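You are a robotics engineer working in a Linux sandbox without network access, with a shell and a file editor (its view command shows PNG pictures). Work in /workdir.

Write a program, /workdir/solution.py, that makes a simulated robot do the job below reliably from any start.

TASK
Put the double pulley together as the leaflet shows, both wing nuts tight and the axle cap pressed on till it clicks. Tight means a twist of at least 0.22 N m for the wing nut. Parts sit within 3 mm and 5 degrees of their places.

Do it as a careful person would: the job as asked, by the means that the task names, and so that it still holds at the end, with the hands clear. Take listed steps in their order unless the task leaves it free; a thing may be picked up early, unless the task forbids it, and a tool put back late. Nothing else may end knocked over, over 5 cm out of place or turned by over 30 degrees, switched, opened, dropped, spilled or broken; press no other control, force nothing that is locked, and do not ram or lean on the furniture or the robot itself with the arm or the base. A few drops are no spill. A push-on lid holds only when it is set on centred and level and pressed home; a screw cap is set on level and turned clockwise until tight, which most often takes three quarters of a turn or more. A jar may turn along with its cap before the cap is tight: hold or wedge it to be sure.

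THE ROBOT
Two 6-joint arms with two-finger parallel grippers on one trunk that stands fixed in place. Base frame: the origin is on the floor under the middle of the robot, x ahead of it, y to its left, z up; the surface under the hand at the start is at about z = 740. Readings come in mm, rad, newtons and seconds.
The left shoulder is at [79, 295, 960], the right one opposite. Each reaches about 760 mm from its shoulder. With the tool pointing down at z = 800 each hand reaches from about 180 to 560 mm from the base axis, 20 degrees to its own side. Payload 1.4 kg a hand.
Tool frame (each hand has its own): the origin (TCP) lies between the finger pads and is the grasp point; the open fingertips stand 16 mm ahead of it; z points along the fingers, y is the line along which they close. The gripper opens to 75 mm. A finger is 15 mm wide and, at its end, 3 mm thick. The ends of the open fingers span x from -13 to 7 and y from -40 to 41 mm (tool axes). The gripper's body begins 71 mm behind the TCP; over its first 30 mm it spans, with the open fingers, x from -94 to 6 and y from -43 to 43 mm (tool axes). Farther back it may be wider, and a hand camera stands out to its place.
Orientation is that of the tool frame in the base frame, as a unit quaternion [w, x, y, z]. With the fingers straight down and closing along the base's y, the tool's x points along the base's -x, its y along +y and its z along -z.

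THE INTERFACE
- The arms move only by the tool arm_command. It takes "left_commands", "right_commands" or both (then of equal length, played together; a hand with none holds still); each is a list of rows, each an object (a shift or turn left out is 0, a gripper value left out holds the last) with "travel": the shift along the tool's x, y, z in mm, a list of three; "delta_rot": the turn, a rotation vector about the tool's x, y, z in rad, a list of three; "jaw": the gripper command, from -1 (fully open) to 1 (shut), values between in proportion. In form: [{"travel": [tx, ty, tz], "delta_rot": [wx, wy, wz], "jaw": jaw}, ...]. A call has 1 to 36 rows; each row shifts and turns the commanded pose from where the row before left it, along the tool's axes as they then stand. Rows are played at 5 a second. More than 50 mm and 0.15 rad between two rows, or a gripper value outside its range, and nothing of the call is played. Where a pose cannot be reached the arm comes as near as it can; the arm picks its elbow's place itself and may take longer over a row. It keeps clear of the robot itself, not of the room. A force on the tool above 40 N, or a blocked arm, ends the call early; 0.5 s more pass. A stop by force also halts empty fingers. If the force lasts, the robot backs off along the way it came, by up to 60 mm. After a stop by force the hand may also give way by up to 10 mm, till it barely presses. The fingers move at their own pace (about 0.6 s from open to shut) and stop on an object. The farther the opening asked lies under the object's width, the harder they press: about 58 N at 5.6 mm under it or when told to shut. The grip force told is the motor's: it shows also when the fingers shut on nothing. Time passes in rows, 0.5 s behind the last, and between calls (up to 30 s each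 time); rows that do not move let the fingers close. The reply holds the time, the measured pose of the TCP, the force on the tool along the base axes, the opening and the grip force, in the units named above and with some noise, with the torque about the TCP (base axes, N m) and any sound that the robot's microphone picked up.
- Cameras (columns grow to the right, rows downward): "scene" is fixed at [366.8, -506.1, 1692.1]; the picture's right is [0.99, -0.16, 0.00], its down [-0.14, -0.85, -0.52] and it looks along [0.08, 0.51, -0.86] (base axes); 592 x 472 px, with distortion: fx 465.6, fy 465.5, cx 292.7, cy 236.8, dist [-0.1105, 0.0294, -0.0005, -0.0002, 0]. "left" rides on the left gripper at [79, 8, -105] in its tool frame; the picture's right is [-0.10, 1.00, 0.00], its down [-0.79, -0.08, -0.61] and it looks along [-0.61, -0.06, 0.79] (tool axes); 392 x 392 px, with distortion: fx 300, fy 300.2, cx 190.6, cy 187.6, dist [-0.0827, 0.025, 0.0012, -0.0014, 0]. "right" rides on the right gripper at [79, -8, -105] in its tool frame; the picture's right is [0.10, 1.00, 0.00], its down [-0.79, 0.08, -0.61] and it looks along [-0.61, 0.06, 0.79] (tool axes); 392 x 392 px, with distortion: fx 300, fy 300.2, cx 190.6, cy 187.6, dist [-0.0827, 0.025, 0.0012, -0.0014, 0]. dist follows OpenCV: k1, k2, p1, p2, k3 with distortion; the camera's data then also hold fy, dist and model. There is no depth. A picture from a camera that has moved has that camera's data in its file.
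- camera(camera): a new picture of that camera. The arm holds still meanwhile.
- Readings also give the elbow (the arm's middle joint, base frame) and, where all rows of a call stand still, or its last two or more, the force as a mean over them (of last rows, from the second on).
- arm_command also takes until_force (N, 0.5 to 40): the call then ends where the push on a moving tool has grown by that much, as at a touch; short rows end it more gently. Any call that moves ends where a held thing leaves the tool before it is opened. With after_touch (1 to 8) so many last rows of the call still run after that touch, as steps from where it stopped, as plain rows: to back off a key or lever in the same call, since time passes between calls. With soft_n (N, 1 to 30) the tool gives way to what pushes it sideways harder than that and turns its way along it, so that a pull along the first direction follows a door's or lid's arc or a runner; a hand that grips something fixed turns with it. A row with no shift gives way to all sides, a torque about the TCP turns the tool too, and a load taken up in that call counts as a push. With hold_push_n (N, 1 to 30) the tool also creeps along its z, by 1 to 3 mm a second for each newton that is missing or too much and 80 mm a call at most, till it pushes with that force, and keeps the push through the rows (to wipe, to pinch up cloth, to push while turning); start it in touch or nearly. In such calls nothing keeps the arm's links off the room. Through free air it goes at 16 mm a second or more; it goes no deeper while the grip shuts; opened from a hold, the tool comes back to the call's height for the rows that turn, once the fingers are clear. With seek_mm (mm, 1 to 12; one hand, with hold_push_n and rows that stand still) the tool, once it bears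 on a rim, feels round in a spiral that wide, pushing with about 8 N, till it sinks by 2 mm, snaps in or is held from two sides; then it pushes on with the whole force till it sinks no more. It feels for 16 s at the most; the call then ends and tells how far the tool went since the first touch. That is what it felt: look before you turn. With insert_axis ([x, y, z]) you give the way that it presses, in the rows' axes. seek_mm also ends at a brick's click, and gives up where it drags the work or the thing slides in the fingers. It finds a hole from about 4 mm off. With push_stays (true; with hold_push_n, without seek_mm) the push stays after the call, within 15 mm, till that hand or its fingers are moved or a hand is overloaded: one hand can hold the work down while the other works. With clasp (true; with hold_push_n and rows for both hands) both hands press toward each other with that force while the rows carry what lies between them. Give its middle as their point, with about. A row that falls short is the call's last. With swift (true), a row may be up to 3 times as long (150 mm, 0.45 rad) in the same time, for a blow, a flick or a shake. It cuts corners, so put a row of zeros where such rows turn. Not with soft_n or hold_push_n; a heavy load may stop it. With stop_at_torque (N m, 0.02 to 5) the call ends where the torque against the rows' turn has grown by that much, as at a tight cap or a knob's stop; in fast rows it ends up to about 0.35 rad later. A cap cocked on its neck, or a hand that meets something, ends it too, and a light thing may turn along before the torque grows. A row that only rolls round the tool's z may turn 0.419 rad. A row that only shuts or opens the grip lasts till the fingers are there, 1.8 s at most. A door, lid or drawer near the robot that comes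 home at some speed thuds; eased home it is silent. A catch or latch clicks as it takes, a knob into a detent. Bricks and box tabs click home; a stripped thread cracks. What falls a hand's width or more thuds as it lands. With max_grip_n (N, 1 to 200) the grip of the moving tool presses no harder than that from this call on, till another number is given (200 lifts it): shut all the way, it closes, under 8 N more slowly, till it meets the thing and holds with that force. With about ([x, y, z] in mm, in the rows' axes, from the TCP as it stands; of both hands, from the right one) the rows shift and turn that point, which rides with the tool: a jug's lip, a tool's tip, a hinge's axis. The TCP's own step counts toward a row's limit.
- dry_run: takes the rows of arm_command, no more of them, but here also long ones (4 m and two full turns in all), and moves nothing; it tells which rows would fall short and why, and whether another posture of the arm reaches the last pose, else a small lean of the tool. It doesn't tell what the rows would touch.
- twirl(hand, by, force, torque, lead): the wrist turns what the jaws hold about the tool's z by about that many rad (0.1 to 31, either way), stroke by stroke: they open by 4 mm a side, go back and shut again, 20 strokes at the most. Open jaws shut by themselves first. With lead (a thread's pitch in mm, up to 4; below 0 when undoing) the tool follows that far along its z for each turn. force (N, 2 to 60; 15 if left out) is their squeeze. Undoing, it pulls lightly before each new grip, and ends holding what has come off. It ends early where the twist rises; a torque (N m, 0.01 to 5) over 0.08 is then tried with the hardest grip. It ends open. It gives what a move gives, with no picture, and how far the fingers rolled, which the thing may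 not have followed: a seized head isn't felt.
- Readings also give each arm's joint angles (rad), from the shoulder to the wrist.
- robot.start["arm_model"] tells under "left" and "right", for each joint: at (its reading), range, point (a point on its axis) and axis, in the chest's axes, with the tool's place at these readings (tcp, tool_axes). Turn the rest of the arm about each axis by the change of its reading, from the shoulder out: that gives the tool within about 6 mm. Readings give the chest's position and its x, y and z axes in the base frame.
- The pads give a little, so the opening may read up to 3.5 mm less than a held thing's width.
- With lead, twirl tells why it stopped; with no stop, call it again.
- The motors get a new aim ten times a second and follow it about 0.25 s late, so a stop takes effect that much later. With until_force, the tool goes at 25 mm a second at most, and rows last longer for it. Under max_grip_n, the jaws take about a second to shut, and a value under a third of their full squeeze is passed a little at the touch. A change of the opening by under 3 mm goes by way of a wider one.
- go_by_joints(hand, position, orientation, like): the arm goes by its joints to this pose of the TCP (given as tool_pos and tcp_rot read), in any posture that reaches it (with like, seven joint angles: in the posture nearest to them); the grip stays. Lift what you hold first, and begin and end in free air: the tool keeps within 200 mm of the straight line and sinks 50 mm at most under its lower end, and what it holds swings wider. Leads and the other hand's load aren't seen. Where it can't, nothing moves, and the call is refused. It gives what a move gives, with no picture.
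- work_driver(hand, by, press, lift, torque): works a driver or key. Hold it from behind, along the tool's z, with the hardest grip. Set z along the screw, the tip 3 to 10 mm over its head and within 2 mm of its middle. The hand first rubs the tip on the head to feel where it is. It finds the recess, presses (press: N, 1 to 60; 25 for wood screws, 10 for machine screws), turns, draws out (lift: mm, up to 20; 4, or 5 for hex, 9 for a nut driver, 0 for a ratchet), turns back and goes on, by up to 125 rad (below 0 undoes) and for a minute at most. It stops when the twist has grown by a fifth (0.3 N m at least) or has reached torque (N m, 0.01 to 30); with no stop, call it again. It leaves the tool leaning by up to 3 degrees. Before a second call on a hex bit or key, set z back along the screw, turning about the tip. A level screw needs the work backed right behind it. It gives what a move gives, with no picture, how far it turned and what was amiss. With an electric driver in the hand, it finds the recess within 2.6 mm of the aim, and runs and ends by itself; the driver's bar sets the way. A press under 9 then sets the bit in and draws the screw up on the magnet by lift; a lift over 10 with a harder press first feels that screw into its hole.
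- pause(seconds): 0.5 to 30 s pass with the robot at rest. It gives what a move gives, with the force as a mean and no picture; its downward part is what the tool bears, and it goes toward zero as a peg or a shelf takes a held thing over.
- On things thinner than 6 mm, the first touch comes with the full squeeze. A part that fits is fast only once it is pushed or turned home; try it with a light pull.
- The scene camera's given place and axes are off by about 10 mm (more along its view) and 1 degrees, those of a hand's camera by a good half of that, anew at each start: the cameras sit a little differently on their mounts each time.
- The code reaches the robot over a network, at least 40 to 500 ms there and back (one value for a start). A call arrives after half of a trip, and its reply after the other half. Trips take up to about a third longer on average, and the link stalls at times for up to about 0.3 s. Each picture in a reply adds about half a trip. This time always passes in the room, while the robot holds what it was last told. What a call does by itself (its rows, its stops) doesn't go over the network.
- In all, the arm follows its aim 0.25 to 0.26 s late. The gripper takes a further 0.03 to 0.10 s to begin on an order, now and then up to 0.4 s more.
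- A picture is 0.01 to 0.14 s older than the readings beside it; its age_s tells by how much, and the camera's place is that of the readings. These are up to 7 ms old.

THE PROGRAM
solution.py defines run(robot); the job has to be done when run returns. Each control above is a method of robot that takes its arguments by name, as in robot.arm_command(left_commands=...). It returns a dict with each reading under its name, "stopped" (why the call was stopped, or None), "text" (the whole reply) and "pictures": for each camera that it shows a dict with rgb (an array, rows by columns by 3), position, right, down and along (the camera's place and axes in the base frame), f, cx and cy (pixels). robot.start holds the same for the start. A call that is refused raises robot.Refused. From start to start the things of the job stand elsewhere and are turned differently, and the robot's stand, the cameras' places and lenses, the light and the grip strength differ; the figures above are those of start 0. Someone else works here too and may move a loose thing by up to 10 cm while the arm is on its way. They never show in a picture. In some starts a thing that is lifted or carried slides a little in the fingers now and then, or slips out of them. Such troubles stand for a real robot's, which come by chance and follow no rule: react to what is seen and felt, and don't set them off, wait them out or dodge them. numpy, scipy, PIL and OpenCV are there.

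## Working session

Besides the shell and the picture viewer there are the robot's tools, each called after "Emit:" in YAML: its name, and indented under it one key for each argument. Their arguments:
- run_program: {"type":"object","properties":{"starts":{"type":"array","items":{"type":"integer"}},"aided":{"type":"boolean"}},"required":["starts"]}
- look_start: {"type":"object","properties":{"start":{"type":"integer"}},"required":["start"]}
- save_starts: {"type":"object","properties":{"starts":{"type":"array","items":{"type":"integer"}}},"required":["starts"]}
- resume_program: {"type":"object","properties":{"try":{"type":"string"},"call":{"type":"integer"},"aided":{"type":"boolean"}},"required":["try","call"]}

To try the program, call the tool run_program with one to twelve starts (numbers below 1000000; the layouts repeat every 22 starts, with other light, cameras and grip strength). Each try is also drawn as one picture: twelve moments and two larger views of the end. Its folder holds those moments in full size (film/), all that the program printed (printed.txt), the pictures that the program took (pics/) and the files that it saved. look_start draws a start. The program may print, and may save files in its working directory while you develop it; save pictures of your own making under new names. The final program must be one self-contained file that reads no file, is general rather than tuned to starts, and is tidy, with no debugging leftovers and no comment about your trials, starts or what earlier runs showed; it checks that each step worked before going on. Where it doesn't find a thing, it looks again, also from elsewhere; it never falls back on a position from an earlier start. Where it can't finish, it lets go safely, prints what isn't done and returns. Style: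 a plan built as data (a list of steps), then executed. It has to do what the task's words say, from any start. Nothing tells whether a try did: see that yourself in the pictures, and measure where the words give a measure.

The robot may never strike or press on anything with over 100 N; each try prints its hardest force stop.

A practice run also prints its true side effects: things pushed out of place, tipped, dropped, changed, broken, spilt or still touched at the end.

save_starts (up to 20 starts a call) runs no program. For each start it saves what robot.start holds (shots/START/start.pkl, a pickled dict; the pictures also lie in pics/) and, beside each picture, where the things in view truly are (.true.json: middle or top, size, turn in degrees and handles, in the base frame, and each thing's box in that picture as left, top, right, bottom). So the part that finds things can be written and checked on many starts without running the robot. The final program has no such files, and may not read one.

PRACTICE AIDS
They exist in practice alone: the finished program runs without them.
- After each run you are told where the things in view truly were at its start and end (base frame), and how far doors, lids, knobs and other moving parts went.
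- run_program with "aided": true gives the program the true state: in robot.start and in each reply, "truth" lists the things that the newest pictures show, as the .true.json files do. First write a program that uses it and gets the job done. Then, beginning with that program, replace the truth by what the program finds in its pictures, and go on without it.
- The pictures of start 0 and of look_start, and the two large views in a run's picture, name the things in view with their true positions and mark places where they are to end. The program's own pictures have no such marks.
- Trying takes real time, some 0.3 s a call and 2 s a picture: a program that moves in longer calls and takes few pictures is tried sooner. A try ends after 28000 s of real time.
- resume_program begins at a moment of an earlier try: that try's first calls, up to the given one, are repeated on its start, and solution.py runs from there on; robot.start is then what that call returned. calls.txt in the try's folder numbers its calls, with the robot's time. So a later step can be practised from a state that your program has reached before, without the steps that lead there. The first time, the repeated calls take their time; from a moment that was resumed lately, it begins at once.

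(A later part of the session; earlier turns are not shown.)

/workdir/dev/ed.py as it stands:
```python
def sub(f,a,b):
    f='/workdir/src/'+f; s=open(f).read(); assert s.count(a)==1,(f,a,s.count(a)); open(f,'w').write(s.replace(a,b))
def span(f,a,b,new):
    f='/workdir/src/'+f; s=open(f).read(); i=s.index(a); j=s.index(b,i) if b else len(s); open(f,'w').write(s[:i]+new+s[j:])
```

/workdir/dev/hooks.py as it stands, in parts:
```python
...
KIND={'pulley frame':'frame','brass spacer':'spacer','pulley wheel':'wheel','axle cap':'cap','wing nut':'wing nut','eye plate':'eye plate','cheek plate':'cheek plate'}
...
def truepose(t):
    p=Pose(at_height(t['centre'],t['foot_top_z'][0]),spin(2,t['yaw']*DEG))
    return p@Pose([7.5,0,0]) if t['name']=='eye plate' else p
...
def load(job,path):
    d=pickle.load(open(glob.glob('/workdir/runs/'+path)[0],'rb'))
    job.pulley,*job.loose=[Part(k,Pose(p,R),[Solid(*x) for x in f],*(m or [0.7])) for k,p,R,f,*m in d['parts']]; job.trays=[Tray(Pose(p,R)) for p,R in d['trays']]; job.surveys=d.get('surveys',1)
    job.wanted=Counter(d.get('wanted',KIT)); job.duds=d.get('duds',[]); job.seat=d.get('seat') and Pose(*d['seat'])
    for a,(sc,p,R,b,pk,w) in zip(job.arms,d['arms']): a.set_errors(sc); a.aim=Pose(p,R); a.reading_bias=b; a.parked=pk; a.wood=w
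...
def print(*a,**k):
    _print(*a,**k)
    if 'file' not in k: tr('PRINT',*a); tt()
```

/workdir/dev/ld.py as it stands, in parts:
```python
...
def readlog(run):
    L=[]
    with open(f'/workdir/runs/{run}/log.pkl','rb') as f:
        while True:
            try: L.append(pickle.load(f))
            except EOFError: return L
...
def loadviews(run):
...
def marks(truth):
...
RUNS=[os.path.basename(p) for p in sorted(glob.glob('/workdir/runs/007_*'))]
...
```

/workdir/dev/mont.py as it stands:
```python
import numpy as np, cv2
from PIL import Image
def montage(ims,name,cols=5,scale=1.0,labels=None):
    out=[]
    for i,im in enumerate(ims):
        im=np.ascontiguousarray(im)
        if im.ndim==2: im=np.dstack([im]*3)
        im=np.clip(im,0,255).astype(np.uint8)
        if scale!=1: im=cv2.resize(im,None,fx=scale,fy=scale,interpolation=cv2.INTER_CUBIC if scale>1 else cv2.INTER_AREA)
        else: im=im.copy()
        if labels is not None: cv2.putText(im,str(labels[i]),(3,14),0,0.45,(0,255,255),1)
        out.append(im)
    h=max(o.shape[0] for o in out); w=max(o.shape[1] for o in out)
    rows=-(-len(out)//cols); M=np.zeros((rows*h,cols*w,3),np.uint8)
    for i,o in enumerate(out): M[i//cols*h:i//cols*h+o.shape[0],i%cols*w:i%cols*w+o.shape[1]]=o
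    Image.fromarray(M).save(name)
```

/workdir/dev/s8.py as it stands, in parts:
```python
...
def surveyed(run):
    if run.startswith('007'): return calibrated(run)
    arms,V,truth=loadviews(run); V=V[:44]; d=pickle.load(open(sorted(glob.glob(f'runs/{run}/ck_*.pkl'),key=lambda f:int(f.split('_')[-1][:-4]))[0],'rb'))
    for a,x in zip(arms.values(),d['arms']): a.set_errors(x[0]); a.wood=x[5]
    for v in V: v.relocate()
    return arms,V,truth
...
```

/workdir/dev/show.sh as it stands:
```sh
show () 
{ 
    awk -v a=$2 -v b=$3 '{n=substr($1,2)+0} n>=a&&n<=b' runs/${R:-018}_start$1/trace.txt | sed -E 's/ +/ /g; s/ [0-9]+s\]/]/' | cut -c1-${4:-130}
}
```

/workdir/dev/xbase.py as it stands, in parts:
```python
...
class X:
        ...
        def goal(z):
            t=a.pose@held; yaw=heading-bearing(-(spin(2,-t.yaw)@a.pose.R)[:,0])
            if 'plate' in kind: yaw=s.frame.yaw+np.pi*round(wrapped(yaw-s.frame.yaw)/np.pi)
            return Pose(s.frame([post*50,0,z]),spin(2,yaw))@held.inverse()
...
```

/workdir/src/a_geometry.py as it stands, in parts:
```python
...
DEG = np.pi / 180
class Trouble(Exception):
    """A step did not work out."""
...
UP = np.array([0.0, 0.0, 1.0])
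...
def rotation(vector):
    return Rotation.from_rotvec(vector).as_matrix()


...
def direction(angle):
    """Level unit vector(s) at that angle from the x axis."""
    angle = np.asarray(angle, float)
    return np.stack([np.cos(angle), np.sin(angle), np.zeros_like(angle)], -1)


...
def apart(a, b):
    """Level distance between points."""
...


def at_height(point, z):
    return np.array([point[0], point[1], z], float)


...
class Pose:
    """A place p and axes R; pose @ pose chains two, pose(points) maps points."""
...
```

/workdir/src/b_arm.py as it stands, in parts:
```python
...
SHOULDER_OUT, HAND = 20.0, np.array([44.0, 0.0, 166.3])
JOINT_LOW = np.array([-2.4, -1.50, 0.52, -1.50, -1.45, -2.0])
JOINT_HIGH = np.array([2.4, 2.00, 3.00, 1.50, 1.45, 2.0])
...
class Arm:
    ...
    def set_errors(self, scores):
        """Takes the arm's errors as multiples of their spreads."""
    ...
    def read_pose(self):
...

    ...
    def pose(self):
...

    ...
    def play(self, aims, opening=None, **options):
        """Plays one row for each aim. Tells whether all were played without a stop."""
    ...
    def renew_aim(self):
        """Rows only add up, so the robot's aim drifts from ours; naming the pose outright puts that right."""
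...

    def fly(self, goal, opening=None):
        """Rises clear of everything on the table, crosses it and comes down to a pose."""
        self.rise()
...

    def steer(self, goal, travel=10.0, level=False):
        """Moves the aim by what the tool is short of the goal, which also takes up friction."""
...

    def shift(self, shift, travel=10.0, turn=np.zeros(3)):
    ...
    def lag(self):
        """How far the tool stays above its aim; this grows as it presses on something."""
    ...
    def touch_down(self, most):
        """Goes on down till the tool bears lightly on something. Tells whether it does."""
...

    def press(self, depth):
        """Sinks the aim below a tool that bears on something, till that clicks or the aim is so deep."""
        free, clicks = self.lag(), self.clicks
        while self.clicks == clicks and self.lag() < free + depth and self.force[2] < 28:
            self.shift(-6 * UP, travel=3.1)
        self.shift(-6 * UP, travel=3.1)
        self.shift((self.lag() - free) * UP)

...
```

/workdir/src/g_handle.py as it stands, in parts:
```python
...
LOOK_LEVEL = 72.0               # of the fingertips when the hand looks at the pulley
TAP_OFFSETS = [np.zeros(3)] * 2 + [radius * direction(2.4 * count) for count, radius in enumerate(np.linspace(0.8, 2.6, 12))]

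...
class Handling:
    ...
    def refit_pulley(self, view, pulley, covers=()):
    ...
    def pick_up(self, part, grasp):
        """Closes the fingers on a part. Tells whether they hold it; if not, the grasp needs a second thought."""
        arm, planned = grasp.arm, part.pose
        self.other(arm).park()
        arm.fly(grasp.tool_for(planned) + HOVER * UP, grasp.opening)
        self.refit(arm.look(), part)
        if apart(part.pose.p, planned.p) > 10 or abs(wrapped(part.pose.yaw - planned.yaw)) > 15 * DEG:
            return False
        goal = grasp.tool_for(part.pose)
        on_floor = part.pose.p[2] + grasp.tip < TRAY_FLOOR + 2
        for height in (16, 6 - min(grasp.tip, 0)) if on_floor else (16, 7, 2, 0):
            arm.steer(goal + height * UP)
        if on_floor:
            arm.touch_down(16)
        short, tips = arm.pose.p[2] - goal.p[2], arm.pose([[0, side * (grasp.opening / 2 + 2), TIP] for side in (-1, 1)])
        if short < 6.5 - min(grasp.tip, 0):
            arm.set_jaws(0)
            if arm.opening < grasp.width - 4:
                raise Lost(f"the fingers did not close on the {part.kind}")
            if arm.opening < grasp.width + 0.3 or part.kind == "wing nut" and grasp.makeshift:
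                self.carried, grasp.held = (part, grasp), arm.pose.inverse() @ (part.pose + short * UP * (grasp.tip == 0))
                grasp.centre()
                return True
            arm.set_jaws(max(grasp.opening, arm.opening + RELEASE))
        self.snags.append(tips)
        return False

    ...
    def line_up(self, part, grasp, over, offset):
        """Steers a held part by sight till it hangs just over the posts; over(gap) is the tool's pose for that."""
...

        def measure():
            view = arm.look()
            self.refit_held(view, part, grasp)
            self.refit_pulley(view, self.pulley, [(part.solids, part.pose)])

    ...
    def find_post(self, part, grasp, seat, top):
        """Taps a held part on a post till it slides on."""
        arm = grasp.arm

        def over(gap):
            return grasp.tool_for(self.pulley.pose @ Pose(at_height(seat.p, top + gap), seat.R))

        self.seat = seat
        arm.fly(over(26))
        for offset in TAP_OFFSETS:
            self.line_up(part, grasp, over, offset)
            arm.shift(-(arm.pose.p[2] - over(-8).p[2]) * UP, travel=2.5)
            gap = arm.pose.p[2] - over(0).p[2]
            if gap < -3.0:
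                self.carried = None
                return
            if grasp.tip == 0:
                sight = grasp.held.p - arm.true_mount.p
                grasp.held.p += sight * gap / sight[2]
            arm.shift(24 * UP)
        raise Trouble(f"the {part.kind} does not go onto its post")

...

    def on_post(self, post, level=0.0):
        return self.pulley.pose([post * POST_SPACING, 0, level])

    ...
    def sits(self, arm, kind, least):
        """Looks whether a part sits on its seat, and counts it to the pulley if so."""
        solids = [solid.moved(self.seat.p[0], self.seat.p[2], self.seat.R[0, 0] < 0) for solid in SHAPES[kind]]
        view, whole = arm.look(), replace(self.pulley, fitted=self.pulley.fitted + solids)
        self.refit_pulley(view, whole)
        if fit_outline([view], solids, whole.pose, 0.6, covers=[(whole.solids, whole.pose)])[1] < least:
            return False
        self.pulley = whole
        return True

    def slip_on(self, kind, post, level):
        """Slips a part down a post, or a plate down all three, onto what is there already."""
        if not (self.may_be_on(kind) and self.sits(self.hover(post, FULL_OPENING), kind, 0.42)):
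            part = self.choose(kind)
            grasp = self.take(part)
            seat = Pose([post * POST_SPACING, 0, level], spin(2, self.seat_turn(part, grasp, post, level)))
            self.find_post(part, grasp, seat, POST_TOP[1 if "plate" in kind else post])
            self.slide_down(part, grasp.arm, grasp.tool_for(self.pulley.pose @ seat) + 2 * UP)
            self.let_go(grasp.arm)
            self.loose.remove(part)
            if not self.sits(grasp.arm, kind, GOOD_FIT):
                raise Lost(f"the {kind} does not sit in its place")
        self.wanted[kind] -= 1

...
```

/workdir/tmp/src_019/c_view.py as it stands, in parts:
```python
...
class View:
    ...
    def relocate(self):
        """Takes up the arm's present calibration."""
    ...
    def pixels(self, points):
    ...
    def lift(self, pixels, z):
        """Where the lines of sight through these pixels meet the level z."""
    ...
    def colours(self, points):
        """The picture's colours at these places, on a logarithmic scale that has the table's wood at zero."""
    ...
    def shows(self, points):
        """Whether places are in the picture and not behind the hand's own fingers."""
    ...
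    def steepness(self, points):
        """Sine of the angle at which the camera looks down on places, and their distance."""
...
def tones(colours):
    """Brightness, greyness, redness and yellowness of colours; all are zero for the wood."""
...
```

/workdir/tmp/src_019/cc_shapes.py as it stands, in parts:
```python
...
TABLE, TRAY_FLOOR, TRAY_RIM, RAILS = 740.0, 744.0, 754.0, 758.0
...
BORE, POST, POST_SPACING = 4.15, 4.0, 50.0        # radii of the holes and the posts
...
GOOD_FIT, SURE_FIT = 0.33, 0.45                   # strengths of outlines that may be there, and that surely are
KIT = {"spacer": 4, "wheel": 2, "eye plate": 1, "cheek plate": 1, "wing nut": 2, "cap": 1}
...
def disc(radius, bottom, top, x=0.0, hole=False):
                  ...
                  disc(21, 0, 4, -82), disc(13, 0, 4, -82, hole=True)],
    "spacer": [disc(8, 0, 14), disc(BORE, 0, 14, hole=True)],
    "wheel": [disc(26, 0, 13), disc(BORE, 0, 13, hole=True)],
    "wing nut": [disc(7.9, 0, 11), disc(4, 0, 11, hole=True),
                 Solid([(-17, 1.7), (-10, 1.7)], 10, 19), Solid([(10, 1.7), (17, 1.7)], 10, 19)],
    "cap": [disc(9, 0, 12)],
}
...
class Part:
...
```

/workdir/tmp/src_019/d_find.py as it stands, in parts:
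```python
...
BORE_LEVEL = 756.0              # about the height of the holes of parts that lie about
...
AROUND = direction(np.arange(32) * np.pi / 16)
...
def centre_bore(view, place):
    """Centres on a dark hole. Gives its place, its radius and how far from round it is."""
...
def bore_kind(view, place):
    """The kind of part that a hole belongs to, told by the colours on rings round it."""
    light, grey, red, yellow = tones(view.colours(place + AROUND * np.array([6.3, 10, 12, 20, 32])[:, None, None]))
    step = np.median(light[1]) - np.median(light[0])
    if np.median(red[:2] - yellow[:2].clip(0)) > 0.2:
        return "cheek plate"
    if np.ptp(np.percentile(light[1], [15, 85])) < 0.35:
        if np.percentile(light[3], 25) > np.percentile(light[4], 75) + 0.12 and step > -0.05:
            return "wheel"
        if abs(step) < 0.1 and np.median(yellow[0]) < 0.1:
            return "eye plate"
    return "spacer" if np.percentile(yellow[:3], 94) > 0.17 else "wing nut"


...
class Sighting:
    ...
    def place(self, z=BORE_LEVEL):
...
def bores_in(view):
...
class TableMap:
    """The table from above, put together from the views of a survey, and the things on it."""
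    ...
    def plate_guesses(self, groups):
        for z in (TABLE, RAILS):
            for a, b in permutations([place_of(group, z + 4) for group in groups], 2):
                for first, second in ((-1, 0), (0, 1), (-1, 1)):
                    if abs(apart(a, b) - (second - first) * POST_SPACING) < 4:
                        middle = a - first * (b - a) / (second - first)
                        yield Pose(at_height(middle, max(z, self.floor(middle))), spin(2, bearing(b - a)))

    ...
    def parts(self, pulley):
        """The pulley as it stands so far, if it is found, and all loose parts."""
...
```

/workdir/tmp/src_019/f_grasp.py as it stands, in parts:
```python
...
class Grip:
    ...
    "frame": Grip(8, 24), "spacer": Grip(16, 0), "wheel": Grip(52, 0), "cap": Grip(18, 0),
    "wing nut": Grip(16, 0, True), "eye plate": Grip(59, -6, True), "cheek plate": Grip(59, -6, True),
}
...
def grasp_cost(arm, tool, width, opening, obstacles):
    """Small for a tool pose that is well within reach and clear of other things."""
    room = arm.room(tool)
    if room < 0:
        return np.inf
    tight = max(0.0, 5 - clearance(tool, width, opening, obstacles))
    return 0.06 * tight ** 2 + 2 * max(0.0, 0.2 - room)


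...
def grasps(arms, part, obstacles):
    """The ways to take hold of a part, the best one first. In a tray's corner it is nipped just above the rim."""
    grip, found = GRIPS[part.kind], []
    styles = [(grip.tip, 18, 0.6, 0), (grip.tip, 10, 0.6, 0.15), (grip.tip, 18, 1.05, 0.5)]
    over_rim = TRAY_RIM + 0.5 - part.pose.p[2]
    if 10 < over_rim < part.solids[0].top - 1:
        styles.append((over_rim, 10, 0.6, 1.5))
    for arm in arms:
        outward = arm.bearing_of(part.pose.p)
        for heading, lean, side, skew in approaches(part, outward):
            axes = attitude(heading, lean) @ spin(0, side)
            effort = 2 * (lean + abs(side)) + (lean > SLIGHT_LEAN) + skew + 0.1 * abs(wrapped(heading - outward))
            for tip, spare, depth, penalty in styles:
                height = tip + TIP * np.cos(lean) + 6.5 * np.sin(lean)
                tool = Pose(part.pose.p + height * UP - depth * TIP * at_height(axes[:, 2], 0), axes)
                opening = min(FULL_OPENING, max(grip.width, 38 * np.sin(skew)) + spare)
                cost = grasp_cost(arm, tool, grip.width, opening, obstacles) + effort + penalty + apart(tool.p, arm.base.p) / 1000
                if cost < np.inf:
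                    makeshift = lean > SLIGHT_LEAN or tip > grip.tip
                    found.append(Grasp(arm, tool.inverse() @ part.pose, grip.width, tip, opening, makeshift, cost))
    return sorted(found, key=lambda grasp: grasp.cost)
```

```bash
cd /workdir; cat dev/s8.py | cut -c1-220; cat > dev/w1.py <<'E'
exec(open('/workdir/dev/ld.py').read())
arms,V,truth=loadviews('019_start7'); ck=pickle.load(open('runs/019_start7/ck_90.pkl','rb'))
for a,c in zip(arms.values(),ck['arms']): a.set_errors(c[0]); a.wood=c[5]
for v in V: v.relocate()
P=np.array([642,130,753.]); ims=[]
for v in V:
    if not (v.call<=90 or 338<v.call<=431) or not v.shows(P[None]).all(): continue
    st,d=v.steepness(P)
    if st<0.4 or d>420: continue
    B=[b for b in bores_in(v) if apart(b.place(753),P)<20]
    pl,r,un=centre_bore(v,at_height(v.lift(v.pixels(P),BORE_LEVEL),BORE_LEVEL))
    light,*_=tones(v.colours(pl + AROUND * np.array([6.3, 10, 12, 20, 32])[:, None, None]))
    print(v.call,v.arm.name,'%.2f %.0f'%(st,d),[b.kind for b in B],'r %.1f un %.2f'%(r,un),'ptp %.2f'%np.ptp(np.percentile(light[1], [15, 85])),'l3-l4 %.2f'%(np.percentile(light[3], 25)-np.percentile(light[4], 75)),'step %.2f'%(np.median(light[1]) - np.median(light[0])))
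    u=v.pixels(P).astype(int); im=np.pad(v.rgb,((60,60),(60,60),(0,0)))[u[1]:u[1]+120,u[0]:u[0]+120]; ims.append(im)
montage(ims,'tmp/a.png',6,1.8)
E
python dev/w1.py
```

```text
exec(open('/workdir/dev/ld.py').read())
def surveyed(run):
    if run.startswith('007'): return calibrated(run)
    arms,V,truth=loadviews(run); V=V[:44]; d=pickle.load(open(sorted(glob.glob(f'runs/{run}/ck_*.pkl'),key=lambda f:int(f.split('_')[-1][:-4]))[0],'rb'))
    for a,x in zip(arms.values(),d['arms']): a.set_errors(x[0]); a.wood=x[5]
    for v in V: v.relocate()
    return arms,V,truth
if __name__=='__main__':
  for run in (RUNS+['013_start2','013_start4','013_start7','013_start9'])[int(sys.argv[1])::2]:
    arms,V,truth=surveyed(run); T=TableMap(V); parts=[Part(KIND[t['name']],truepose(t)) for t in truth if t['name'] in KIND and t['name']!='axle cap']
    cap=[t['centre'] for t in truth if t['name']=='axle cap'][0]; out=[]
    around = np.percentile([np.roll(T.light, o, (0, 1)) for o in ring_offsets(9)], 30, axis=0); L=cv2.GaussianBlur(T.light,(0,0),2)
    for i,g in enumerate(T.cap_guesses(parts)[:14]):
        at=tuple(((g.p-T.grid[0,0])[:2]/2).round().astype(int)); 
        worth=np.array([np.divide(*v.steepness(g.p))*v.shows(Part('cap',g).outline()).mean()**2 for v in V]); p,s=fit_outline([V[worth.argmax()]],SHAPES['cap'],g,4)
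        if apart(g.p,cap)<10 or s>0.4: out.append(f"{'*' if apart(g.p,cap)<10 else ''}#{i} {g.p[:2].astype(int)} d{around[at]-L[at]:.2f} L{L[at]:.1f} s{s:.2f}")
    print(run,*out,sep=' | ',flush=True)
11 left 0.59 333 ['wing nut'] r 3.9 un 0.13 ptp 0.43 l3-l4 0.32 step -0.01
13 left 0.76 264 ['wing nut'] r 4.0 un 0.11 ptp 0.47 l3-l4 0.39 step -0.12
29 left 0.69 266 ['wing nut'] r 4.1 un 0.10 ptp 0.46 l3-l4 0.34 step 0.21
31 left 0.67 371 ['wing nut'] r 4.6 un 0.11 ptp 0.37 l3-l4 0.27 step 0.07
39 left 0.81 254 ['wheel'] r 4.8 un 0.23 ptp 0.21 l3-l4 0.50 step 0.19
60 right 0.70 369 ['wheel'] r 4.4 un 0.17 ptp 0.11 l3-l4 0.47 step 0.22
352 left 0.64 312 ['wing nut'] r 4.0 un 0.12 ptp 0.43 l3-l4 0.32 step -0.06
354 left 0.83 248 ['wing nut'] r 4.0 un 0.09 ptp 0.47 l3-l4 0.43 step -0.04
370 left 0.71 263 ['wing nut'] r 4.1 un 0.08 ptp 0.46 l3-l4 0.40 step 0.16
372 left 0.67 369 ['wheel'] r 4.7 un 0.12 ptp 0.33 l3-l4 0.31 step 0.19
380 left 0.74 270 ['wheel'] r 4.8 un 0.29 ptp 0.32 l3-l4 0.42 step 0.19
401 right 0.71 352 ['wheel'] r 4.5 un 0.15 ptp 0.11 l3-l4 0.46 step 0.21
```

View /workdir/tmp/a.png

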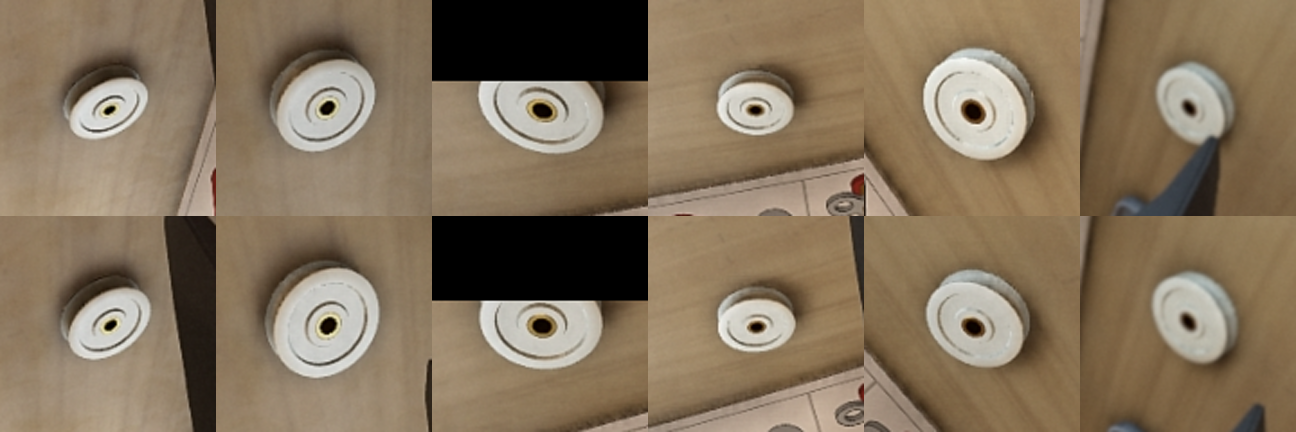

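```bash
cd /workdir; nproc; cat > dev/w2.py <<'E'
exec(open('/workdir/dev/s8.py').read().split("if __name__")[0])
ALL=RUNS+sorted(os.path.basename(p) for p in glob.glob('runs/01[389]_start*'))
out=[]
for run in ALL[int(sys.argv[1])::2]:
    arms,V,truth=surveyed(run); V=V[:44]; seen=[t for t in readlog(run)[0][2].get('truth',[])]; M=marks(truth)
    for v in V:
        for b in bores_in(v):
            k=[k for k,p in M if apart(b.place(p[2]),p)<7]
            out.append((run,v.call,k[0] if k else 'none',b.kind,v.colours(b.place()+AROUND*np.arange(5,36,.5)[:,None,None]).astype(np.float32),v.steepness(b.place()),b.place()))
pickle.dump(out,open(f'tmp/bores{sys.argv[1]}.pkl','wb'))
E
time (python dev/w2.py 0 & python dev/w2.py 1; wait); python - <<'E'
import pickle,collections
B=sum((pickle.load(open(f'tmp/bores{i}.pkl','rb')) for i in(0,1)),[])
print(len({b[0] for b in B})); print(sorted(collections.Counter((b[2],b[3]) for b in B).items()))
E
```

```text
2
40
[(('cheek', 'cheek plate'), 465), (('cheek', 'eye plate'), 7), (('eye', 'eye plate'), 510), (('eye', 'wing nut'), 6), (('none', 'wing nut'), 8), (('nut', 'eye plate'), 7), (('nut', 'spacer'), 2), (('nut', 'wing nut'), 379), (('ring', 'wing nut'), 1), (('spacer', 'spacer'), 763), (('spacer', 'wing nut'), 1), (('wheel', 'eye plate'), 7), (('wheel', 'spacer'), 1), (('wheel', 'wheel'), 356), (('wheel', 'wing nut'), 29)]
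real	1m51.630s
user	3m27.168s
sys	0m4.843s
```

```bash
cd /workdir; cat > dev/w3.py <<'E'
exec(open('/workdir/dev/ld.py').read())
B=sum((pickle.load(open(f'tmp/bores{i}.pkl','rb')) for i in(0,1)),[]); R=np.arange(5,36,.5)
W=np.array([b[4] for b in B if b[2]=='wheel']).mean(-1); W=W-np.median(W[:,18:24],(1,2))[:,None,None]
print('r',R[::2]); print('med',np.median(W,(0,2))[::2]); print('ptp95',np.percentile(np.ptp(np.percentile(W,[15,85],axis=2),axis=0),95,axis=0)[::2])
for kind in ('wheel','eye','cheek','nut','spacer'):
    L=np.array([b[4] for b in B if b[2]==kind]).mean(-1); i=lambda r:int((r-5)*2)
    inner=np.percentile(L[:,i(13):i(23):2].reshape(len(L),-1),25,axis=1); outer=np.percentile(L[:,i(33)],75,axis=1); o50=np.median(L[:,i(34)],1)
    print(kind,np.percentile(inner-outer,[0,1,5,50,95,99,100]),np.percentile(inner,[0,1,5,50,95,99,100]))
E
python dev/w3.py
```

```text
r [ 5.  6.  7.  8.  9. 10. 11. 12. 13. 14. 15. 16. 17. 18. 19. 20. 21. 22. 23. 24. 25. 26. 27. 28. 29. 30. 31. 32. 33. 34. 35.]
med [-0.63 -0.29 -0.05  0.01  0.01 -0.04 -0.04 -0.01 -0.    0.    0.   -0.   -0.01 -0.03 -0.07 -0.04  0.    0.01  0.01  0.   -0.05 -0.27 -0.55 -0.65 -0.65 -0.64 -0.63 -0.62 -0.61 -0.6  -0.6 ]
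ptp95 [1.17 1.05 0.52 0.08 0.15 0.31 0.52 0.31 0.13 0.09 0.1  0.12 0.26 0.48 0.55 0.33 0.17 0.21 0.23 0.33 0.91 1.21 1.17 1.18 1.16 1.14 1.13 1.15 1.16 1.16 1.16]
wheel [-0.89 -0.11  0.25  0.46  0.65  0.71  0.77] [-1.25 -0.    0.29  0.53  0.71  0.81  0.82]
eye [-1.37 -1.02 -0.77 -0.26 -0.    0.03  0.26] [-1.13 -0.85 -0.58 -0.1   0.48  0.79  0.92]
cheek [-0.97 -0.83 -0.65 -0.42 -0.03  0.01  0.04] [-1.41 -0.98 -0.74 -0.43 -0.06  0.12  0.34]
nut [-1.31 -0.9  -0.66 -0.35 -0.21 -0.18 -0.12] [-1.34 -0.85 -0.68 -0.31 -0.01  0.1   0.16]
spacer [-1.29 -1.07 -0.74 -0.23 -0.12 -0.07 -0.05] [-1.21 -0.94 -0.67 -0.21  0.17  0.42  0.6 ]
```

```bash
cd /workdir; python - <<'E'
exec(open('dev/ed.py').read())
span('d_find.py','    light, grey, red, yellow = tones(view.colours(place + AROUND * np.array([6.3','    return "spacer" if','''    light, _, red, yellow = tones(view.colours(place + AROUND * np.array([6.3, 10, 12, 15, 33])[:, None, None]))
    if np.median(red[:2] - yellow[:2].clip(0)) > 0.2:
        return "cheek plate"
    if np.percentile(light[3], 30) > np.percentile(light[4], 75) + 0.15:
        return "wheel"
    even = np.ptp(np.percentile(light[1], [15, 85])) < 0.35 and abs(np.median(light[1]) - np.median(light[0])) < 0.1
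    if even and np.median(yellow[0]) < 0.1:
        return "eye plate"
''')
sub('cc_shapes.py','"spacer": [disc(8, 0, 14), disc(BORE, 0, 14, hole=True)]','"spacer": [disc(7.6, 0, 13.8), disc(BORE, 0, 13.8, hole=True)]')
sub('cc_shapes.py','"wheel": [disc(26, 0, 13), disc(BORE, 0, 13, hole=True)]','"wheel": [disc(25.9, 0, 12.6), disc(BORE, 0, 12.6, hole=True)]')
sub('cc_shapes.py','"cap": [disc(9, 0, 12)]','"cap": [disc(8.8, 0, 11.6)]')
E
cat > dev/w4.py <<'E'
exec(open('/workdir/dev/s8.py').read().split("if __name__")[0])
ALL=RUNS+sorted(os.path.basename(p) for p in glob.glob('runs/01[389]_start*')+glob.glob('runs/02[3-9]_start*'))
cnt=Counter()
for run in ALL[int(sys.argv[1])::2]:
    if len(sys.argv)>2 and not run.startswith(sys.argv[2]): continue
    arms,V,truth=surveyed(run); V=V[:44]; M=marks(truth)
    for v in V:
        for b in bores_in(v):
            k=[k for k,p in M if apart(b.place(p[2]),p)<7]; cnt[(k[0] if k else 'none',b.kind)]+=1
    found,loose=TableMap(V).parts(Part('frame')); o=[]
    for kind,n in KIT.items():
        P=sorted((p for p in loose if p.kind==kind),key=lambda p:-p.merit)
        ok=[any(KIND.get(t['name'])==kind and apart(truepose(t).p,p.pose.p)<6 for t in truth) for p in P]
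        if ok[:n]!=[True]*n or any(p.merit>0.4 for p in P[n:]) or P[n-1].merit<SURE_FIT: o.append((kind,[(k,round(p.merit,2)) for k,p in zip(ok,P)]))
    if o or not found: print(run,len(found),o,flush=True)
print(sorted(cnt.items()))
E
time (python dev/w4.py 0 & python dev/w4.py 1; wait)
```

```text
007_start12 1 [('spacer', [(True, np.float64(0.95)), (True, np.float64(0.94)), (True, np.float64(0.73))])]
007_start4 1 [('spacer', [(True, np.float64(0.84)), (True, np.float64(0.77)), (True, np.float64(0.75))])]
007_start3 1 [('cap', [(False, np.float64(0.67))])]
007_start6 1 [('cap', [(False, np.float64(0.73))])]
007_start9 1 [('wheel', [(True, np.float64(0.92))]), ('wing nut', [(True, np.float64(0.73))])]
013_start2 1 [('wing nut', [(True, np.float64(0.69)), (True, np.float64(0.68)), (False, np.float64(0.42))])]
018_start10 1 [('cap', [(True, np.float64(0.7)), (False, np.float64(0.45)), (False, np.float64(0.2))])]
018_start11 1 [('cap', [(True, np.float64(0.64)), (False, np.float64(0.42)), (False, np.float64(0.24)), (False, np.float64(0.07))])]
018_start13 1 [('wing nut', [(True, np.float64(0.64)), (True, np.float64(0.63)), (False, np.float64(0.4))])]
018_start14 1 [('wing nut', [(True, np.float64(0.67)), (True, np.float64(0.66)), (False, np.float64(0.43))])]
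018_start17 1 [('cap', [(False, np.float64(0.56)), (False, np.float64(0.24)), (False, np.float64(0.16)), (False, np.float64(0.13))])]
018_start8 1 [('wing nut', [(True, np.float64(0.68)), (True, np.float64(0.67)), (False, np.float64(0.41))])]
019_start18 1 [('cap', [(True, np.float64(0.43)), (True, np.float64(0.41)), (False, np.float64(0.38)), (False, np.float64(0.19)), (False, np.float64(0.18)), (False, np.float64(0.08))])]
019_start20 1 [('cap', [(True, np.float64(0.62)), (False, np.float64(0.43))])]
[(('cheek', 'cheek plate'), 227), (('cheek', 'eye plate'), 6), (('eye', 'eye plate'), 250), (('eye', 'wheel'), 9), (('eye', 'wing nut'), 2), (('none', 'wing nut'), 4), (('nut', 'eye plate'), 1), (('nut', 'spacer'), 1), (('nut', 'wing nut'), 185), (('spacer', 'spacer'), 366), (('spacer', 'wing nut'), 1), (('wheel', 'wheel'), 199), (('wheel', 'wing nut'), 1)]
[(('cheek', 'cheek plate'), 238), (('cheek', 'eye plate'), 1), (('eye', 'eye plate'), 241), (('eye', 'wheel'), 10), (('eye', 'wing nut'), 4), (('none', 'wing nut'), 4), (('nut', 'eye plate'), 6), (('nut', 'spacer'), 1), (('nut', 'wing nut'), 194), (('ring', 'wing nut'), 1), (('spacer', 'spacer'), 397), (('wheel', 'wheel'), 189), (('wheel', 'wing nut'), 4)]
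real	7m19.005s
user	13m36.660s
sys	0m12.984s
```

```bash
cd /workdir; cat > dev/w5.py <<'E'
exec(open('/workdir/dev/ld.py').read())
B=sum((pickle.load(open(f'tmp/bores{i}.pkl','rb')) for i in(0,1)),[]); i=lambda r:int(round((r-5)*2))
def kind(c,pc,mg,pt,rr):
    light,_,red,yellow=tones(c[[i(6.5),i(10),i(12),i(rr),i(33)]])
    if np.median(red[:2] - yellow[:2].clip(0)) > 0.2: return 'cheek'
    if np.percentile(light[3],pc)>np.percentile(light[4],75)+mg and np.ptp(np.percentile(light[3],[15,85]))<pt: return 'wheel'
    if np.ptp(np.percentile(light[1], [15, 85])) < 0.35 and abs(np.median(light[1]) - np.median(light[0])) < 0.1 and np.median(yellow[0]) < 0.1: return 'eye'
    return 'spacer' if np.percentile(yellow[:3], 94) > 0.17 else 'nut'
for a in [(30,.15,9,15),(15,.15,9,15),(15,.15,9,16),(30,.15,.25,15),(15,.1,.3,15),(15,.2,9,15),(10,.15,9,22)]:
    print(a,{k:v for k,v in Counter((b[2],kind(b[4],*a)) for b in B).items() if k[0]!=k[1] and 'wheel' in k})
E
python dev/w5.py; for r in 019_start18 018_start17 019_start20 018_start10; do grep SURVEY runs/$r/trace.txt | head -1 | grep -o "cap [^;]*;" | tr '\n' ' '; echo; done; python - <<'E'
exec(open('/workdir/dev/ld.py').read())
print([t['centre'] for t in loadviews('018_start17')[2] if t['name']=='axle cap'][:3])
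E
```

```text
(30, 0.15, 9, 15) {('eye', 'wheel'): 19, ('wheel', 'eye'): 3, ('wheel', 'nut'): 2}
(15, 0.15, 9, 15) {('eye', 'wheel'): 5, ('wheel', 'eye'): 4, ('wheel', 'nut'): 6}
(15, 0.15, 9, 16) {('eye', 'wheel'): 2, ('wheel', 'eye'): 6, ('wheel', 'nut'): 6}
(30, 0.15, 0.25, 15) {('eye', 'wheel'): 8, ('wheel', 'eye'): 4, ('wheel', 'nut'): 6}
(15, 0.1, 0.3, 15) {('eye', 'wheel'): 7, ('wheel', 'eye'): 4, ('wheel', 'nut'): 6}
(15, 0.2, 9, 15) {('wheel', 'nut'): 8, ('wheel', 'eye'): 8, ('eye', 'wheel'): 4}
(10, 0.15, 9, 22) {('wheel', 'nut'): 17, ('wheel', 'eye'): 9}
cap [493 369 744] 0 m0.20; cap [571 -61 740] 0 m0.42; cap [568 -60 740] 0 m0.42; cap [586 432 744] 0 m0.07; cap [606 373 744] 0 m0.19; cap [ 672 -535  740] 0 m0.35; 
cap [485 310 744] 0 m0.18; cap [583 364 744] 0 m0.13; cap [593 312 744] 0 m0.24; cap [ 670 -353  740] 0 m0.55; 
cap [313 638 740] 0 m0.42; cap [ 400 -120  740] 0 m0.57; cap [ 462 -336  740] 0 m0.37; 
cap [318 643 740] 0 m0.47; cap [ 412 -528  740] 0 m0.66; cap [596 226 744] 0 m0.21; 
[[676.0, -355.0, 747.0]]
```

```bash
cd /workdir; python - <<'E'
exec(open('dev/ed.py').read())
sub('d_find.py','[6.3, 10, 12, 15, 33]','[6.3, 10, 12, 16, 33]'); sub('d_find.py','np.percentile(light[3], 30) >','np.percentile(light[3], 15) >')
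E
grep -h "PRINT" runs/01[89]_start*/trace.txt | grep -c "slipped"; grep "slipped" runs/01[89]_start*/trace.txt | grep PRINT | cut -c1-140; grep "PRINT\|pick_up eye\|left the tool" runs/019_start20/trace.txt | sed -E 's/ +/ /g' | cut -c1-230; python - <<'E'
exec(open('/workdir/dev/ld.py').read())
L=readlog('019_start20'); last=None
for k,(n,kw,x) in enumerate(L):
    for t in x.get('truth') or []:
        if t['name']=='eye plate':
            s=(t['centre'],t['yaw'],t['tilt'],t['foot_top_z'])
            if s!=last: print(k,s)
            last=s
E
```

```text
7
runs/018_start12/trace.txt:[580 899s] PRINT Trying to start a wing nut on the second post: it slipped out of the right hand.
runs/019_start15/trace.txt:[855 1438s] PRINT Trying to tighten the second wing nut: it slipped out of the right hand.
runs/019_start20/trace.txt:[196 341s] PRINT Trying to lay the eye plate on: it slipped out of the left hand.
runs/019_start20/trace.txt:[297 506s] PRINT Trying to lay the eye plate on: it slipped out of the left hand.
runs/019_start20/trace.txt:[405 680s] PRINT Trying to lay the eye plate on: it slipped out of the right hand.
runs/019_start26/trace.txt:[846 1330s] PRINT Trying to set the cap on the axle: it slipped out of the right hand.
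runs/019_start34/trace.txt:[100 165s] PRINT Trying to stand the frame between the arms: it slipped out of the left hand.
[186 317s] pick_up eye plate left held [ 0. 0. 10.] lean 0 cost 0.52
[196 341s] l rise 6 [423.71 190.87 845.31] h-98.6 lag [0. 0. 0.] F [ 0.2 -0.1 -0.2] Mz 0.01 w 0.0 stopped in row 6 (left hand): the held thing left the tool; the commanded pose is now the measured one 
[196 341s] PRINT Trying to lay the eye plate on: it slipped out of the left hand.
[287 471s] pick_up eye plate left held [ 0.12 -0.21 10.76] lean 12 cost 1.19
[297 506s] l fly 16 [316.69 24.64 851.58] h-92.0 lag [0. 0. 0.] F [ 0.1 -0.1 0.5] Mz 0.03 w 0.0 stopped in row 13 (left hand): the held thing left the tool; the commanded pose is now the measured one 
[297 506s] PRINT Trying to lay the eye plate on: it slipped out of the left hand.
[388 637s] pick_up eye plate right held [ 0. 0.09 10.14] lean 10 cost 1.15
[405 680s] r steer 2 [288.15 -1.08 807.49] h88.3 lag [0. 0. 0.] F [-0.3 0.3 -0.3] Mz -0.01 w 0.0 stopped in row 2 (right hand): the held thing left the tool; the commanded pose is now the measured one 
[405 680s] PRINT Trying to lay the eye plate on: it slipped out of the right hand.
[501 838s] PRINT Trying to lay the eye plate on: no eye plate is to be seen.
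[596 1002s] PRINT Trying to lay the eye plate on: the frame is not where it was.
[600 1019s] PRINT Not done: lay the eye plate on; put an upper spacer on the first post; put an upper spacer on the second post; put the upper wheel on the axle; lay the cheek plate on; start a wing nut on the first post; start a 
0 ([429.0, 196.0, 760.0], -99.0, 0, [758.0, 762.0])
195 ([428.0, 196.0, 760.0], -99.0, 0, [758.0, 762.0])
196 ([422.0, 198.0, 760.0], -99.0, 0, [758.0, 762.0])
295 ([421.0, 198.0, 760.0], -99.0, 0, [758.0, 762.0])
296 ([416.0, 200.0, 833.0], -99.0, 1, [830.0, 836.0])
297 ([350.0, 95.0, 756.0], -94.0, 0, [754.0, 758.0])
396 ([350.0, 95.0, 756.0], -93.0, 0, [754.0, 758.0])
397 ([349.0, 93.0, 826.0], -94.0, 2, [821.0, 831.0])
398 ([287.0, 13.0, 814.0], -93.0, 1, [811.0, 818.0])
399 ([366.0, 12.0, 806.0], -92.0, 1, [804.0, 809.0])
400 ([360.0, 6.0, 801.0], -93.0, 2, [797.0, 806.0])
402 ([292.0, 11.0, 812.0], -92.0, 0, [810.0, 814.0])
403 ([292.0, 13.0, 804.0], -93.0, 0, [802.0, 807.0])
404 ([290.0, 9.0, 794.0], -93.0, 1, [791.0, 797.0])
405 ([322.0, 20.0, 774.0], -48.0, 20, [739.0, 810.0])
```

```bash
cd /workdir; export R=019; . dev/show.sh; show 20 191 196 125 | grep -v "TRUTH\|PRINT"; show 20 292 297 125| grep -v "TRUTH\|PRINT"; show 20 393 405 125| grep -v "TRUTH\|PRINT"; python - <<'E'
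exec(open('/workdir/dev/ld.py').read())
for r,ns in (('019_start20',(100,150,195,295,296,396,404)),('019_start34',(98,99,365)),('019_start9',(228,)),('019_start2',(358,))):
    L=readlog(r); print(r,[(L[n][2].get('left_gripper_force'),L[n][2].get('right_gripper_force')) for n in ns])
E
```

```text
[191] l steer 3 [425.33 189.38 782.97] h-98.7 lag [-1.36 0.83 2. ] F [-0.8 0.5 -0.2] Mz -0.01 w 75.1 
[192] l steer 2 [426.7 189.22 775.86] h-98.7 lag [-0.83 1.04 2.86] F [-0.6 0.3 -1.1] Mz 0.01 w 75.1 
[193] l steer 2 [427.03 188.61 770.76] h-98.8 lag [0.04 0.67 3.56] F [ 0.7 -0.3 0.4] Mz -0.04 w 75.1 
[194] l steer 2 [425.64 189.1 767.71] h-98.7 lag [-0.47 0.8 3.15] F [ 0.3 0.3 -0.3] Mz 0.0 w 75.1 
[195] l pick_up 2 [425.83 189.92 766.79] h-98.7 lag [-0.27 1.6 2.35] F [ 0.3 -0.2 2. ] Mz -0.01 w 58.0 
[195] find_post eye plate left held [-0.93 0. 8.78] lean 0 cost 0.52 52.0
[196] l rise 6 [423.71 190.87 845.31] h-98.6 lag [0. 0. 0.] F [ 0.2 -0.1 -0.2] Mz 0.01 w 0.0 stopped in row 6 (left hand): th
[196] free_hands
[292] l steer 2 [417.74 190.17 775.9 ] h-98.2 lag [-0.4 -0.31 2.98] F [-0.2 -0.7 -0.1] Mz 0.01 w 75.1 
[293] l steer 2 [417.2 191.12 770.13] h-98.2 lag [-0.59 -0.53 2.53] F [ 0. -0.6 0.1] Mz 0.01 w 75.1 
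[294] l steer 2 [416.48 191.57 768.5 ] h-98.1 lag [-1.57 -0.34 2.56] F [-1.2 0.4 -0.1] Mz 0.0 w 75.1 
[295] l pick_up 2 [417.05 191.36 768.88] h-98.2 lag [-0.97 -0.54 2.86] F [-0.4 -0.2 0.1] Mz 0.0 w 57.4 
[295] find_post eye plate left held [ 0.24 0. 11.07] lean 12 cost 1.19 52.0
[296] l rise 6 [411.53 193.02 842.75] h-98.3 lag [-5.71 1.7 -6.67] F [ 0.3 0.8 -1.2] Mz 0.0 w 57.4 
[297] l fly 16 [316.69 24.64 851.58] h-92.0 lag [0. 0. 0.] F [ 0.1 -0.1 0.5] Mz 0.03 w 0.0 stopped in row 13 (left hand): the
[297] free_hands
[393] r steer 2 [348.95 84.75 775.81] h87.5 lag [-6.3 1.89 -2.18] F [-0.3 -0.8 -0.3] Mz 0.0 w 74.9 
[394] r steer 2 [349.74 86.21 773.43] h87.4 lag [-4.77 3.98 1.2 ] F [-0.8 -0.2 -1.1] Mz 0.01 w 74.9 
[395] r steer 2 [348.07 85.43 768.58] h87.4 lag [-4.94 5.27 1.79] F [ 2.3 2. -0.2] Mz -0.04 w 74.9 
[396] r pick_up 2 [349.06 84.14 768.38] h87.2 lag [-3.94 3.97 1.59] F [ 0.1 -0.1 0.4] Mz 0.02 w 57.6 
[396] find_post eye plate right held [ 0. 0. 10.54] lean 10 cost 1.15 52.0
[397] r rise 6 [346.31 84. 839.42] h87.5 lag [ -2.81 -0.19 -10.47] F [ 0.3 0.9 -1.9] Mz -0.01 w 57.6 
[398] r fly 6 [285.82 2.08 826.79] h88.4 lag [-2.64 0.92 -1.53] F [ 0.3 2.3 -1.4] Mz -0.02 w 57.6 
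[398] line_up eye plate right held [ 0. 0. 10.54] lean 10 cost 1.15 [0. 0. 0.]
[399] r steer 5 [365.6 1.37 818.81] h89.0 lag [-6.21 3.14 -3.08] F [ 1. 0.5 -1.9] Mz -0.06 w 57.6 
[400] r steer 2 [357.54 -3.99 813.99] h88.4 lag [-6.02 -0.29 -9.39] F [ 0.9 1.3 -2.6] Mz 0.07 w 57.6 
[401] fit eye plate [359.64 -3.76 801.71] -92.3 d [ 0.5 0.44 -2. ] -0.6 s=0.45 
[401] fit frame [291.65 0.68 741.2 ] -92.2 d [ 1.37 -0.36 1.2 ] -0.8 s=0.58 
[402] r steer 4 [289.54 1.19 824.9 ] h88.6 lag [-5.77 0.61 -6.07] F [-0.1 0.3 -1.1] Mz 0.04 w 57.6 
[403] r steer 3 [289.93 2.63 816.76] h88.4 lag [-5.1 2.94 -0.92] F [-0.1 -0.2 -1.4] Mz 0.02 w 57.6 
[404] r steer 2 [288.93 -2.31 806.4 ] h88.2 lag [-5.44 0.34 -2.58] F [ 0.1 -0.3 -1.2] Mz -0.02 w 57.6 
[405] r steer 2 [288.15 -1.08 807.49] h88.3 lag [0. 0. 0.] F [-0.3 0.3 -0.3] Mz -0.01 w 0.0 stopped in row 2 (right hand): th
[405] free_hands
019_start20 [(0.0, 51.3), (None, None), (50.9, 0.1), (51.2, 0.0), (50.6, 0.1), (0.1, 51.2), (0.2, 50.6)]
019_start34 [(58.6, 0.0), (59.0, 0.1), (0.1, 0.1)]
019_start9 [(52.0, 0.0)]
019_start2 [(58.1, 0.1)]
```

```bash
cd /workdir; python - <<'E'
exec(open('dev/ed.py').read())
sub('b_arm.py','JOINT_LOW = np.array([-2.4, -1.50, 0.52,','JOINT_LOW = np.array([-2.4, -1.50, 0.40,')
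sub('b_arm.py','''    def press(self, depth):''','''    def feel_round(self):
        """Lets a held part that bears on a post's top feel for the post in a spiral."""
        self.play([self.aim] * 2, hold_push_n=4, seek_mm=4, insert_axis=(-UP @ self.pose.R).round(4).tolist())
        self.aim, self.adrift = self.read_pose(), True

    def press(self, depth):''')
sub('f_grasp.py','styles = [(grip.tip, 18, 0.6, 0), (grip.tip, 10, 0.6, 0.15), (grip.tip, 18, 1.05, 0.5)]','styles = [(grip.tip, 18, 0.5, 0), (grip.tip, 10, 0.5, 0.15), (grip.tip, 18, 0.9, 0.8)]')
sub('f_grasp.py','styles.append((over_rim, 10, 0.6, 1.5))','styles.append((over_rim, 10, 0.5, 1.5))')
sub('f_grasp.py','"eye plate": Grip(59, -6, True), "cheek plate": Grip(59, -6, True)','"eye plate": Grip(59, -8, True), "cheek plate": Grip(59, -8, True)')
sub('f_grasp.py','2 * max(0.0, 0.2 - room)','2 * max(0.0, 0.3 - room)')
sub('g_handle.py','TAP_OFFSETS = [np.zeros(3)] * 2 + [radius * direction(2.4 * count) for count, radius in enumerate(np.linspace(0.8, 2.6, 12))]',
 'TAP_OFFSETS = [np.zeros(3)] * 2 + [1.8 * direction(2.4 * count) for count in range(5)]\nPLATE_LEAD = 0.9                # by which a plate gets ahead of the hand as it is set on, for it droops')
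sub('g_handle.py','''        if on_floor:
            arm.touch_down(16)
''','''        for again in range(3 * on_floor):
            if not again or arm.pose.p[2] > goal.p[2] + 4 - min(grasp.tip, 0):
                arm.touch_down(16)
''')
sub('g_handle.py','''            measure()
            arm.steer(over(16) + offset, travel=25)''','''            measure()
            offset = offset + PLATE_LEAD * at_height(over(0).R[:, 0], 0)
            arm.steer(over(16) + offset, travel=25)''')
span('g_handle.py','        self.seat = seat\n','    def on_post','''        def gap():
            return arm.pose.p[2] - over(0).p[2]

        self.seat = seat
        arm.fly(over(26))
        for offset in TAP_OFFSETS:
            self.line_up(part, grasp, over, offset)
            arm.shift(-(gap() + 8) * UP, travel=2.5)
            missed_by = gap()
            if missed_by > -3:
                arm.feel_round()
            if gap() <= -3:
                self.carried = None
                if missed_by > -3:          # the frame may have been drawn along
                    arm.steer(over(gap()), travel=4, level=True)
                return
            if grasp.tip == 0:
                sight = grasp.held.p - arm.true_mount.p
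                grasp.held.p += sight * missed_by / sight[2]
            arm.shift(20 * UP)
            arm.renew_aim()
        raise Trouble(f"the {part.kind} does not go onto its post")

    def slide_down(self, arm, goal):
        """Lowers a part along its post as far as it goes, and rocks it where it catches."""
        for count in range(6):
            axes = rotation(2.5 * DEG * direction(2.4 * count) * (count > 0)) @ goal.R
            free, height = arm.lag(), np.inf
            while goal.p[2] + 2.5 < arm.pose.p[2] < height - 2:
                height = arm.pose.p[2]
                arm.steer(Pose(at_height(goal.p, max(height - 9, goal.p[2])), axes), travel=4)
            if arm.pose.p[2] < goal.p[2] + 4:
                return
            arm.shift((arm.lag() - free) * UP)

''')
sub('g_handle.py','self.slide_down(part, grasp.arm, grasp.tool_for','self.slide_down(grasp.arm, grasp.tool_for')
sub('g_handle.py','''        self.refit_pulley(view, whole)
        if fit_outline''','''        try:
            self.refit_pulley(view, whole)
        except Lost:
            return False
        if fit_outline''')
sub('d_find.py','for z in (TABLE, RAILS):','for z in (TABLE, TRAY_RIM - 2, RAILS):')
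E
grep -n "JOINT_LOW" src/*.py; grep -n "def distinct" -A8 src/a_geometry.py | head -10
```

```text
src/b_arm.py:7:JOINT_LOW = np.array([-2.4, -1.50, 0.40, -1.50, -1.45, -2.0])
src/b_arm.py:118:        return min((q - JOINT_LOW).min(), (JOINT_HIGH - q).min())
src/b_arm.py:212:            while self.read_joints_for(self.from_polar(polar))[2] < JOINT_LOW[2] - 0.04 and polar[1] > 200:
121:def distinct(poses):
122-    """The poses without those that are much like an earlier one."""
123-    kept = []
124-    for pose in poses:
125-        if all(np.linalg.norm(pose.p - other.p) > 3 or abs(wrapped(pose.yaw - other.yaw)) > 3 * DEG for other in kept):
126-            kept.append(pose)
127-    return kept
128-
129-
```

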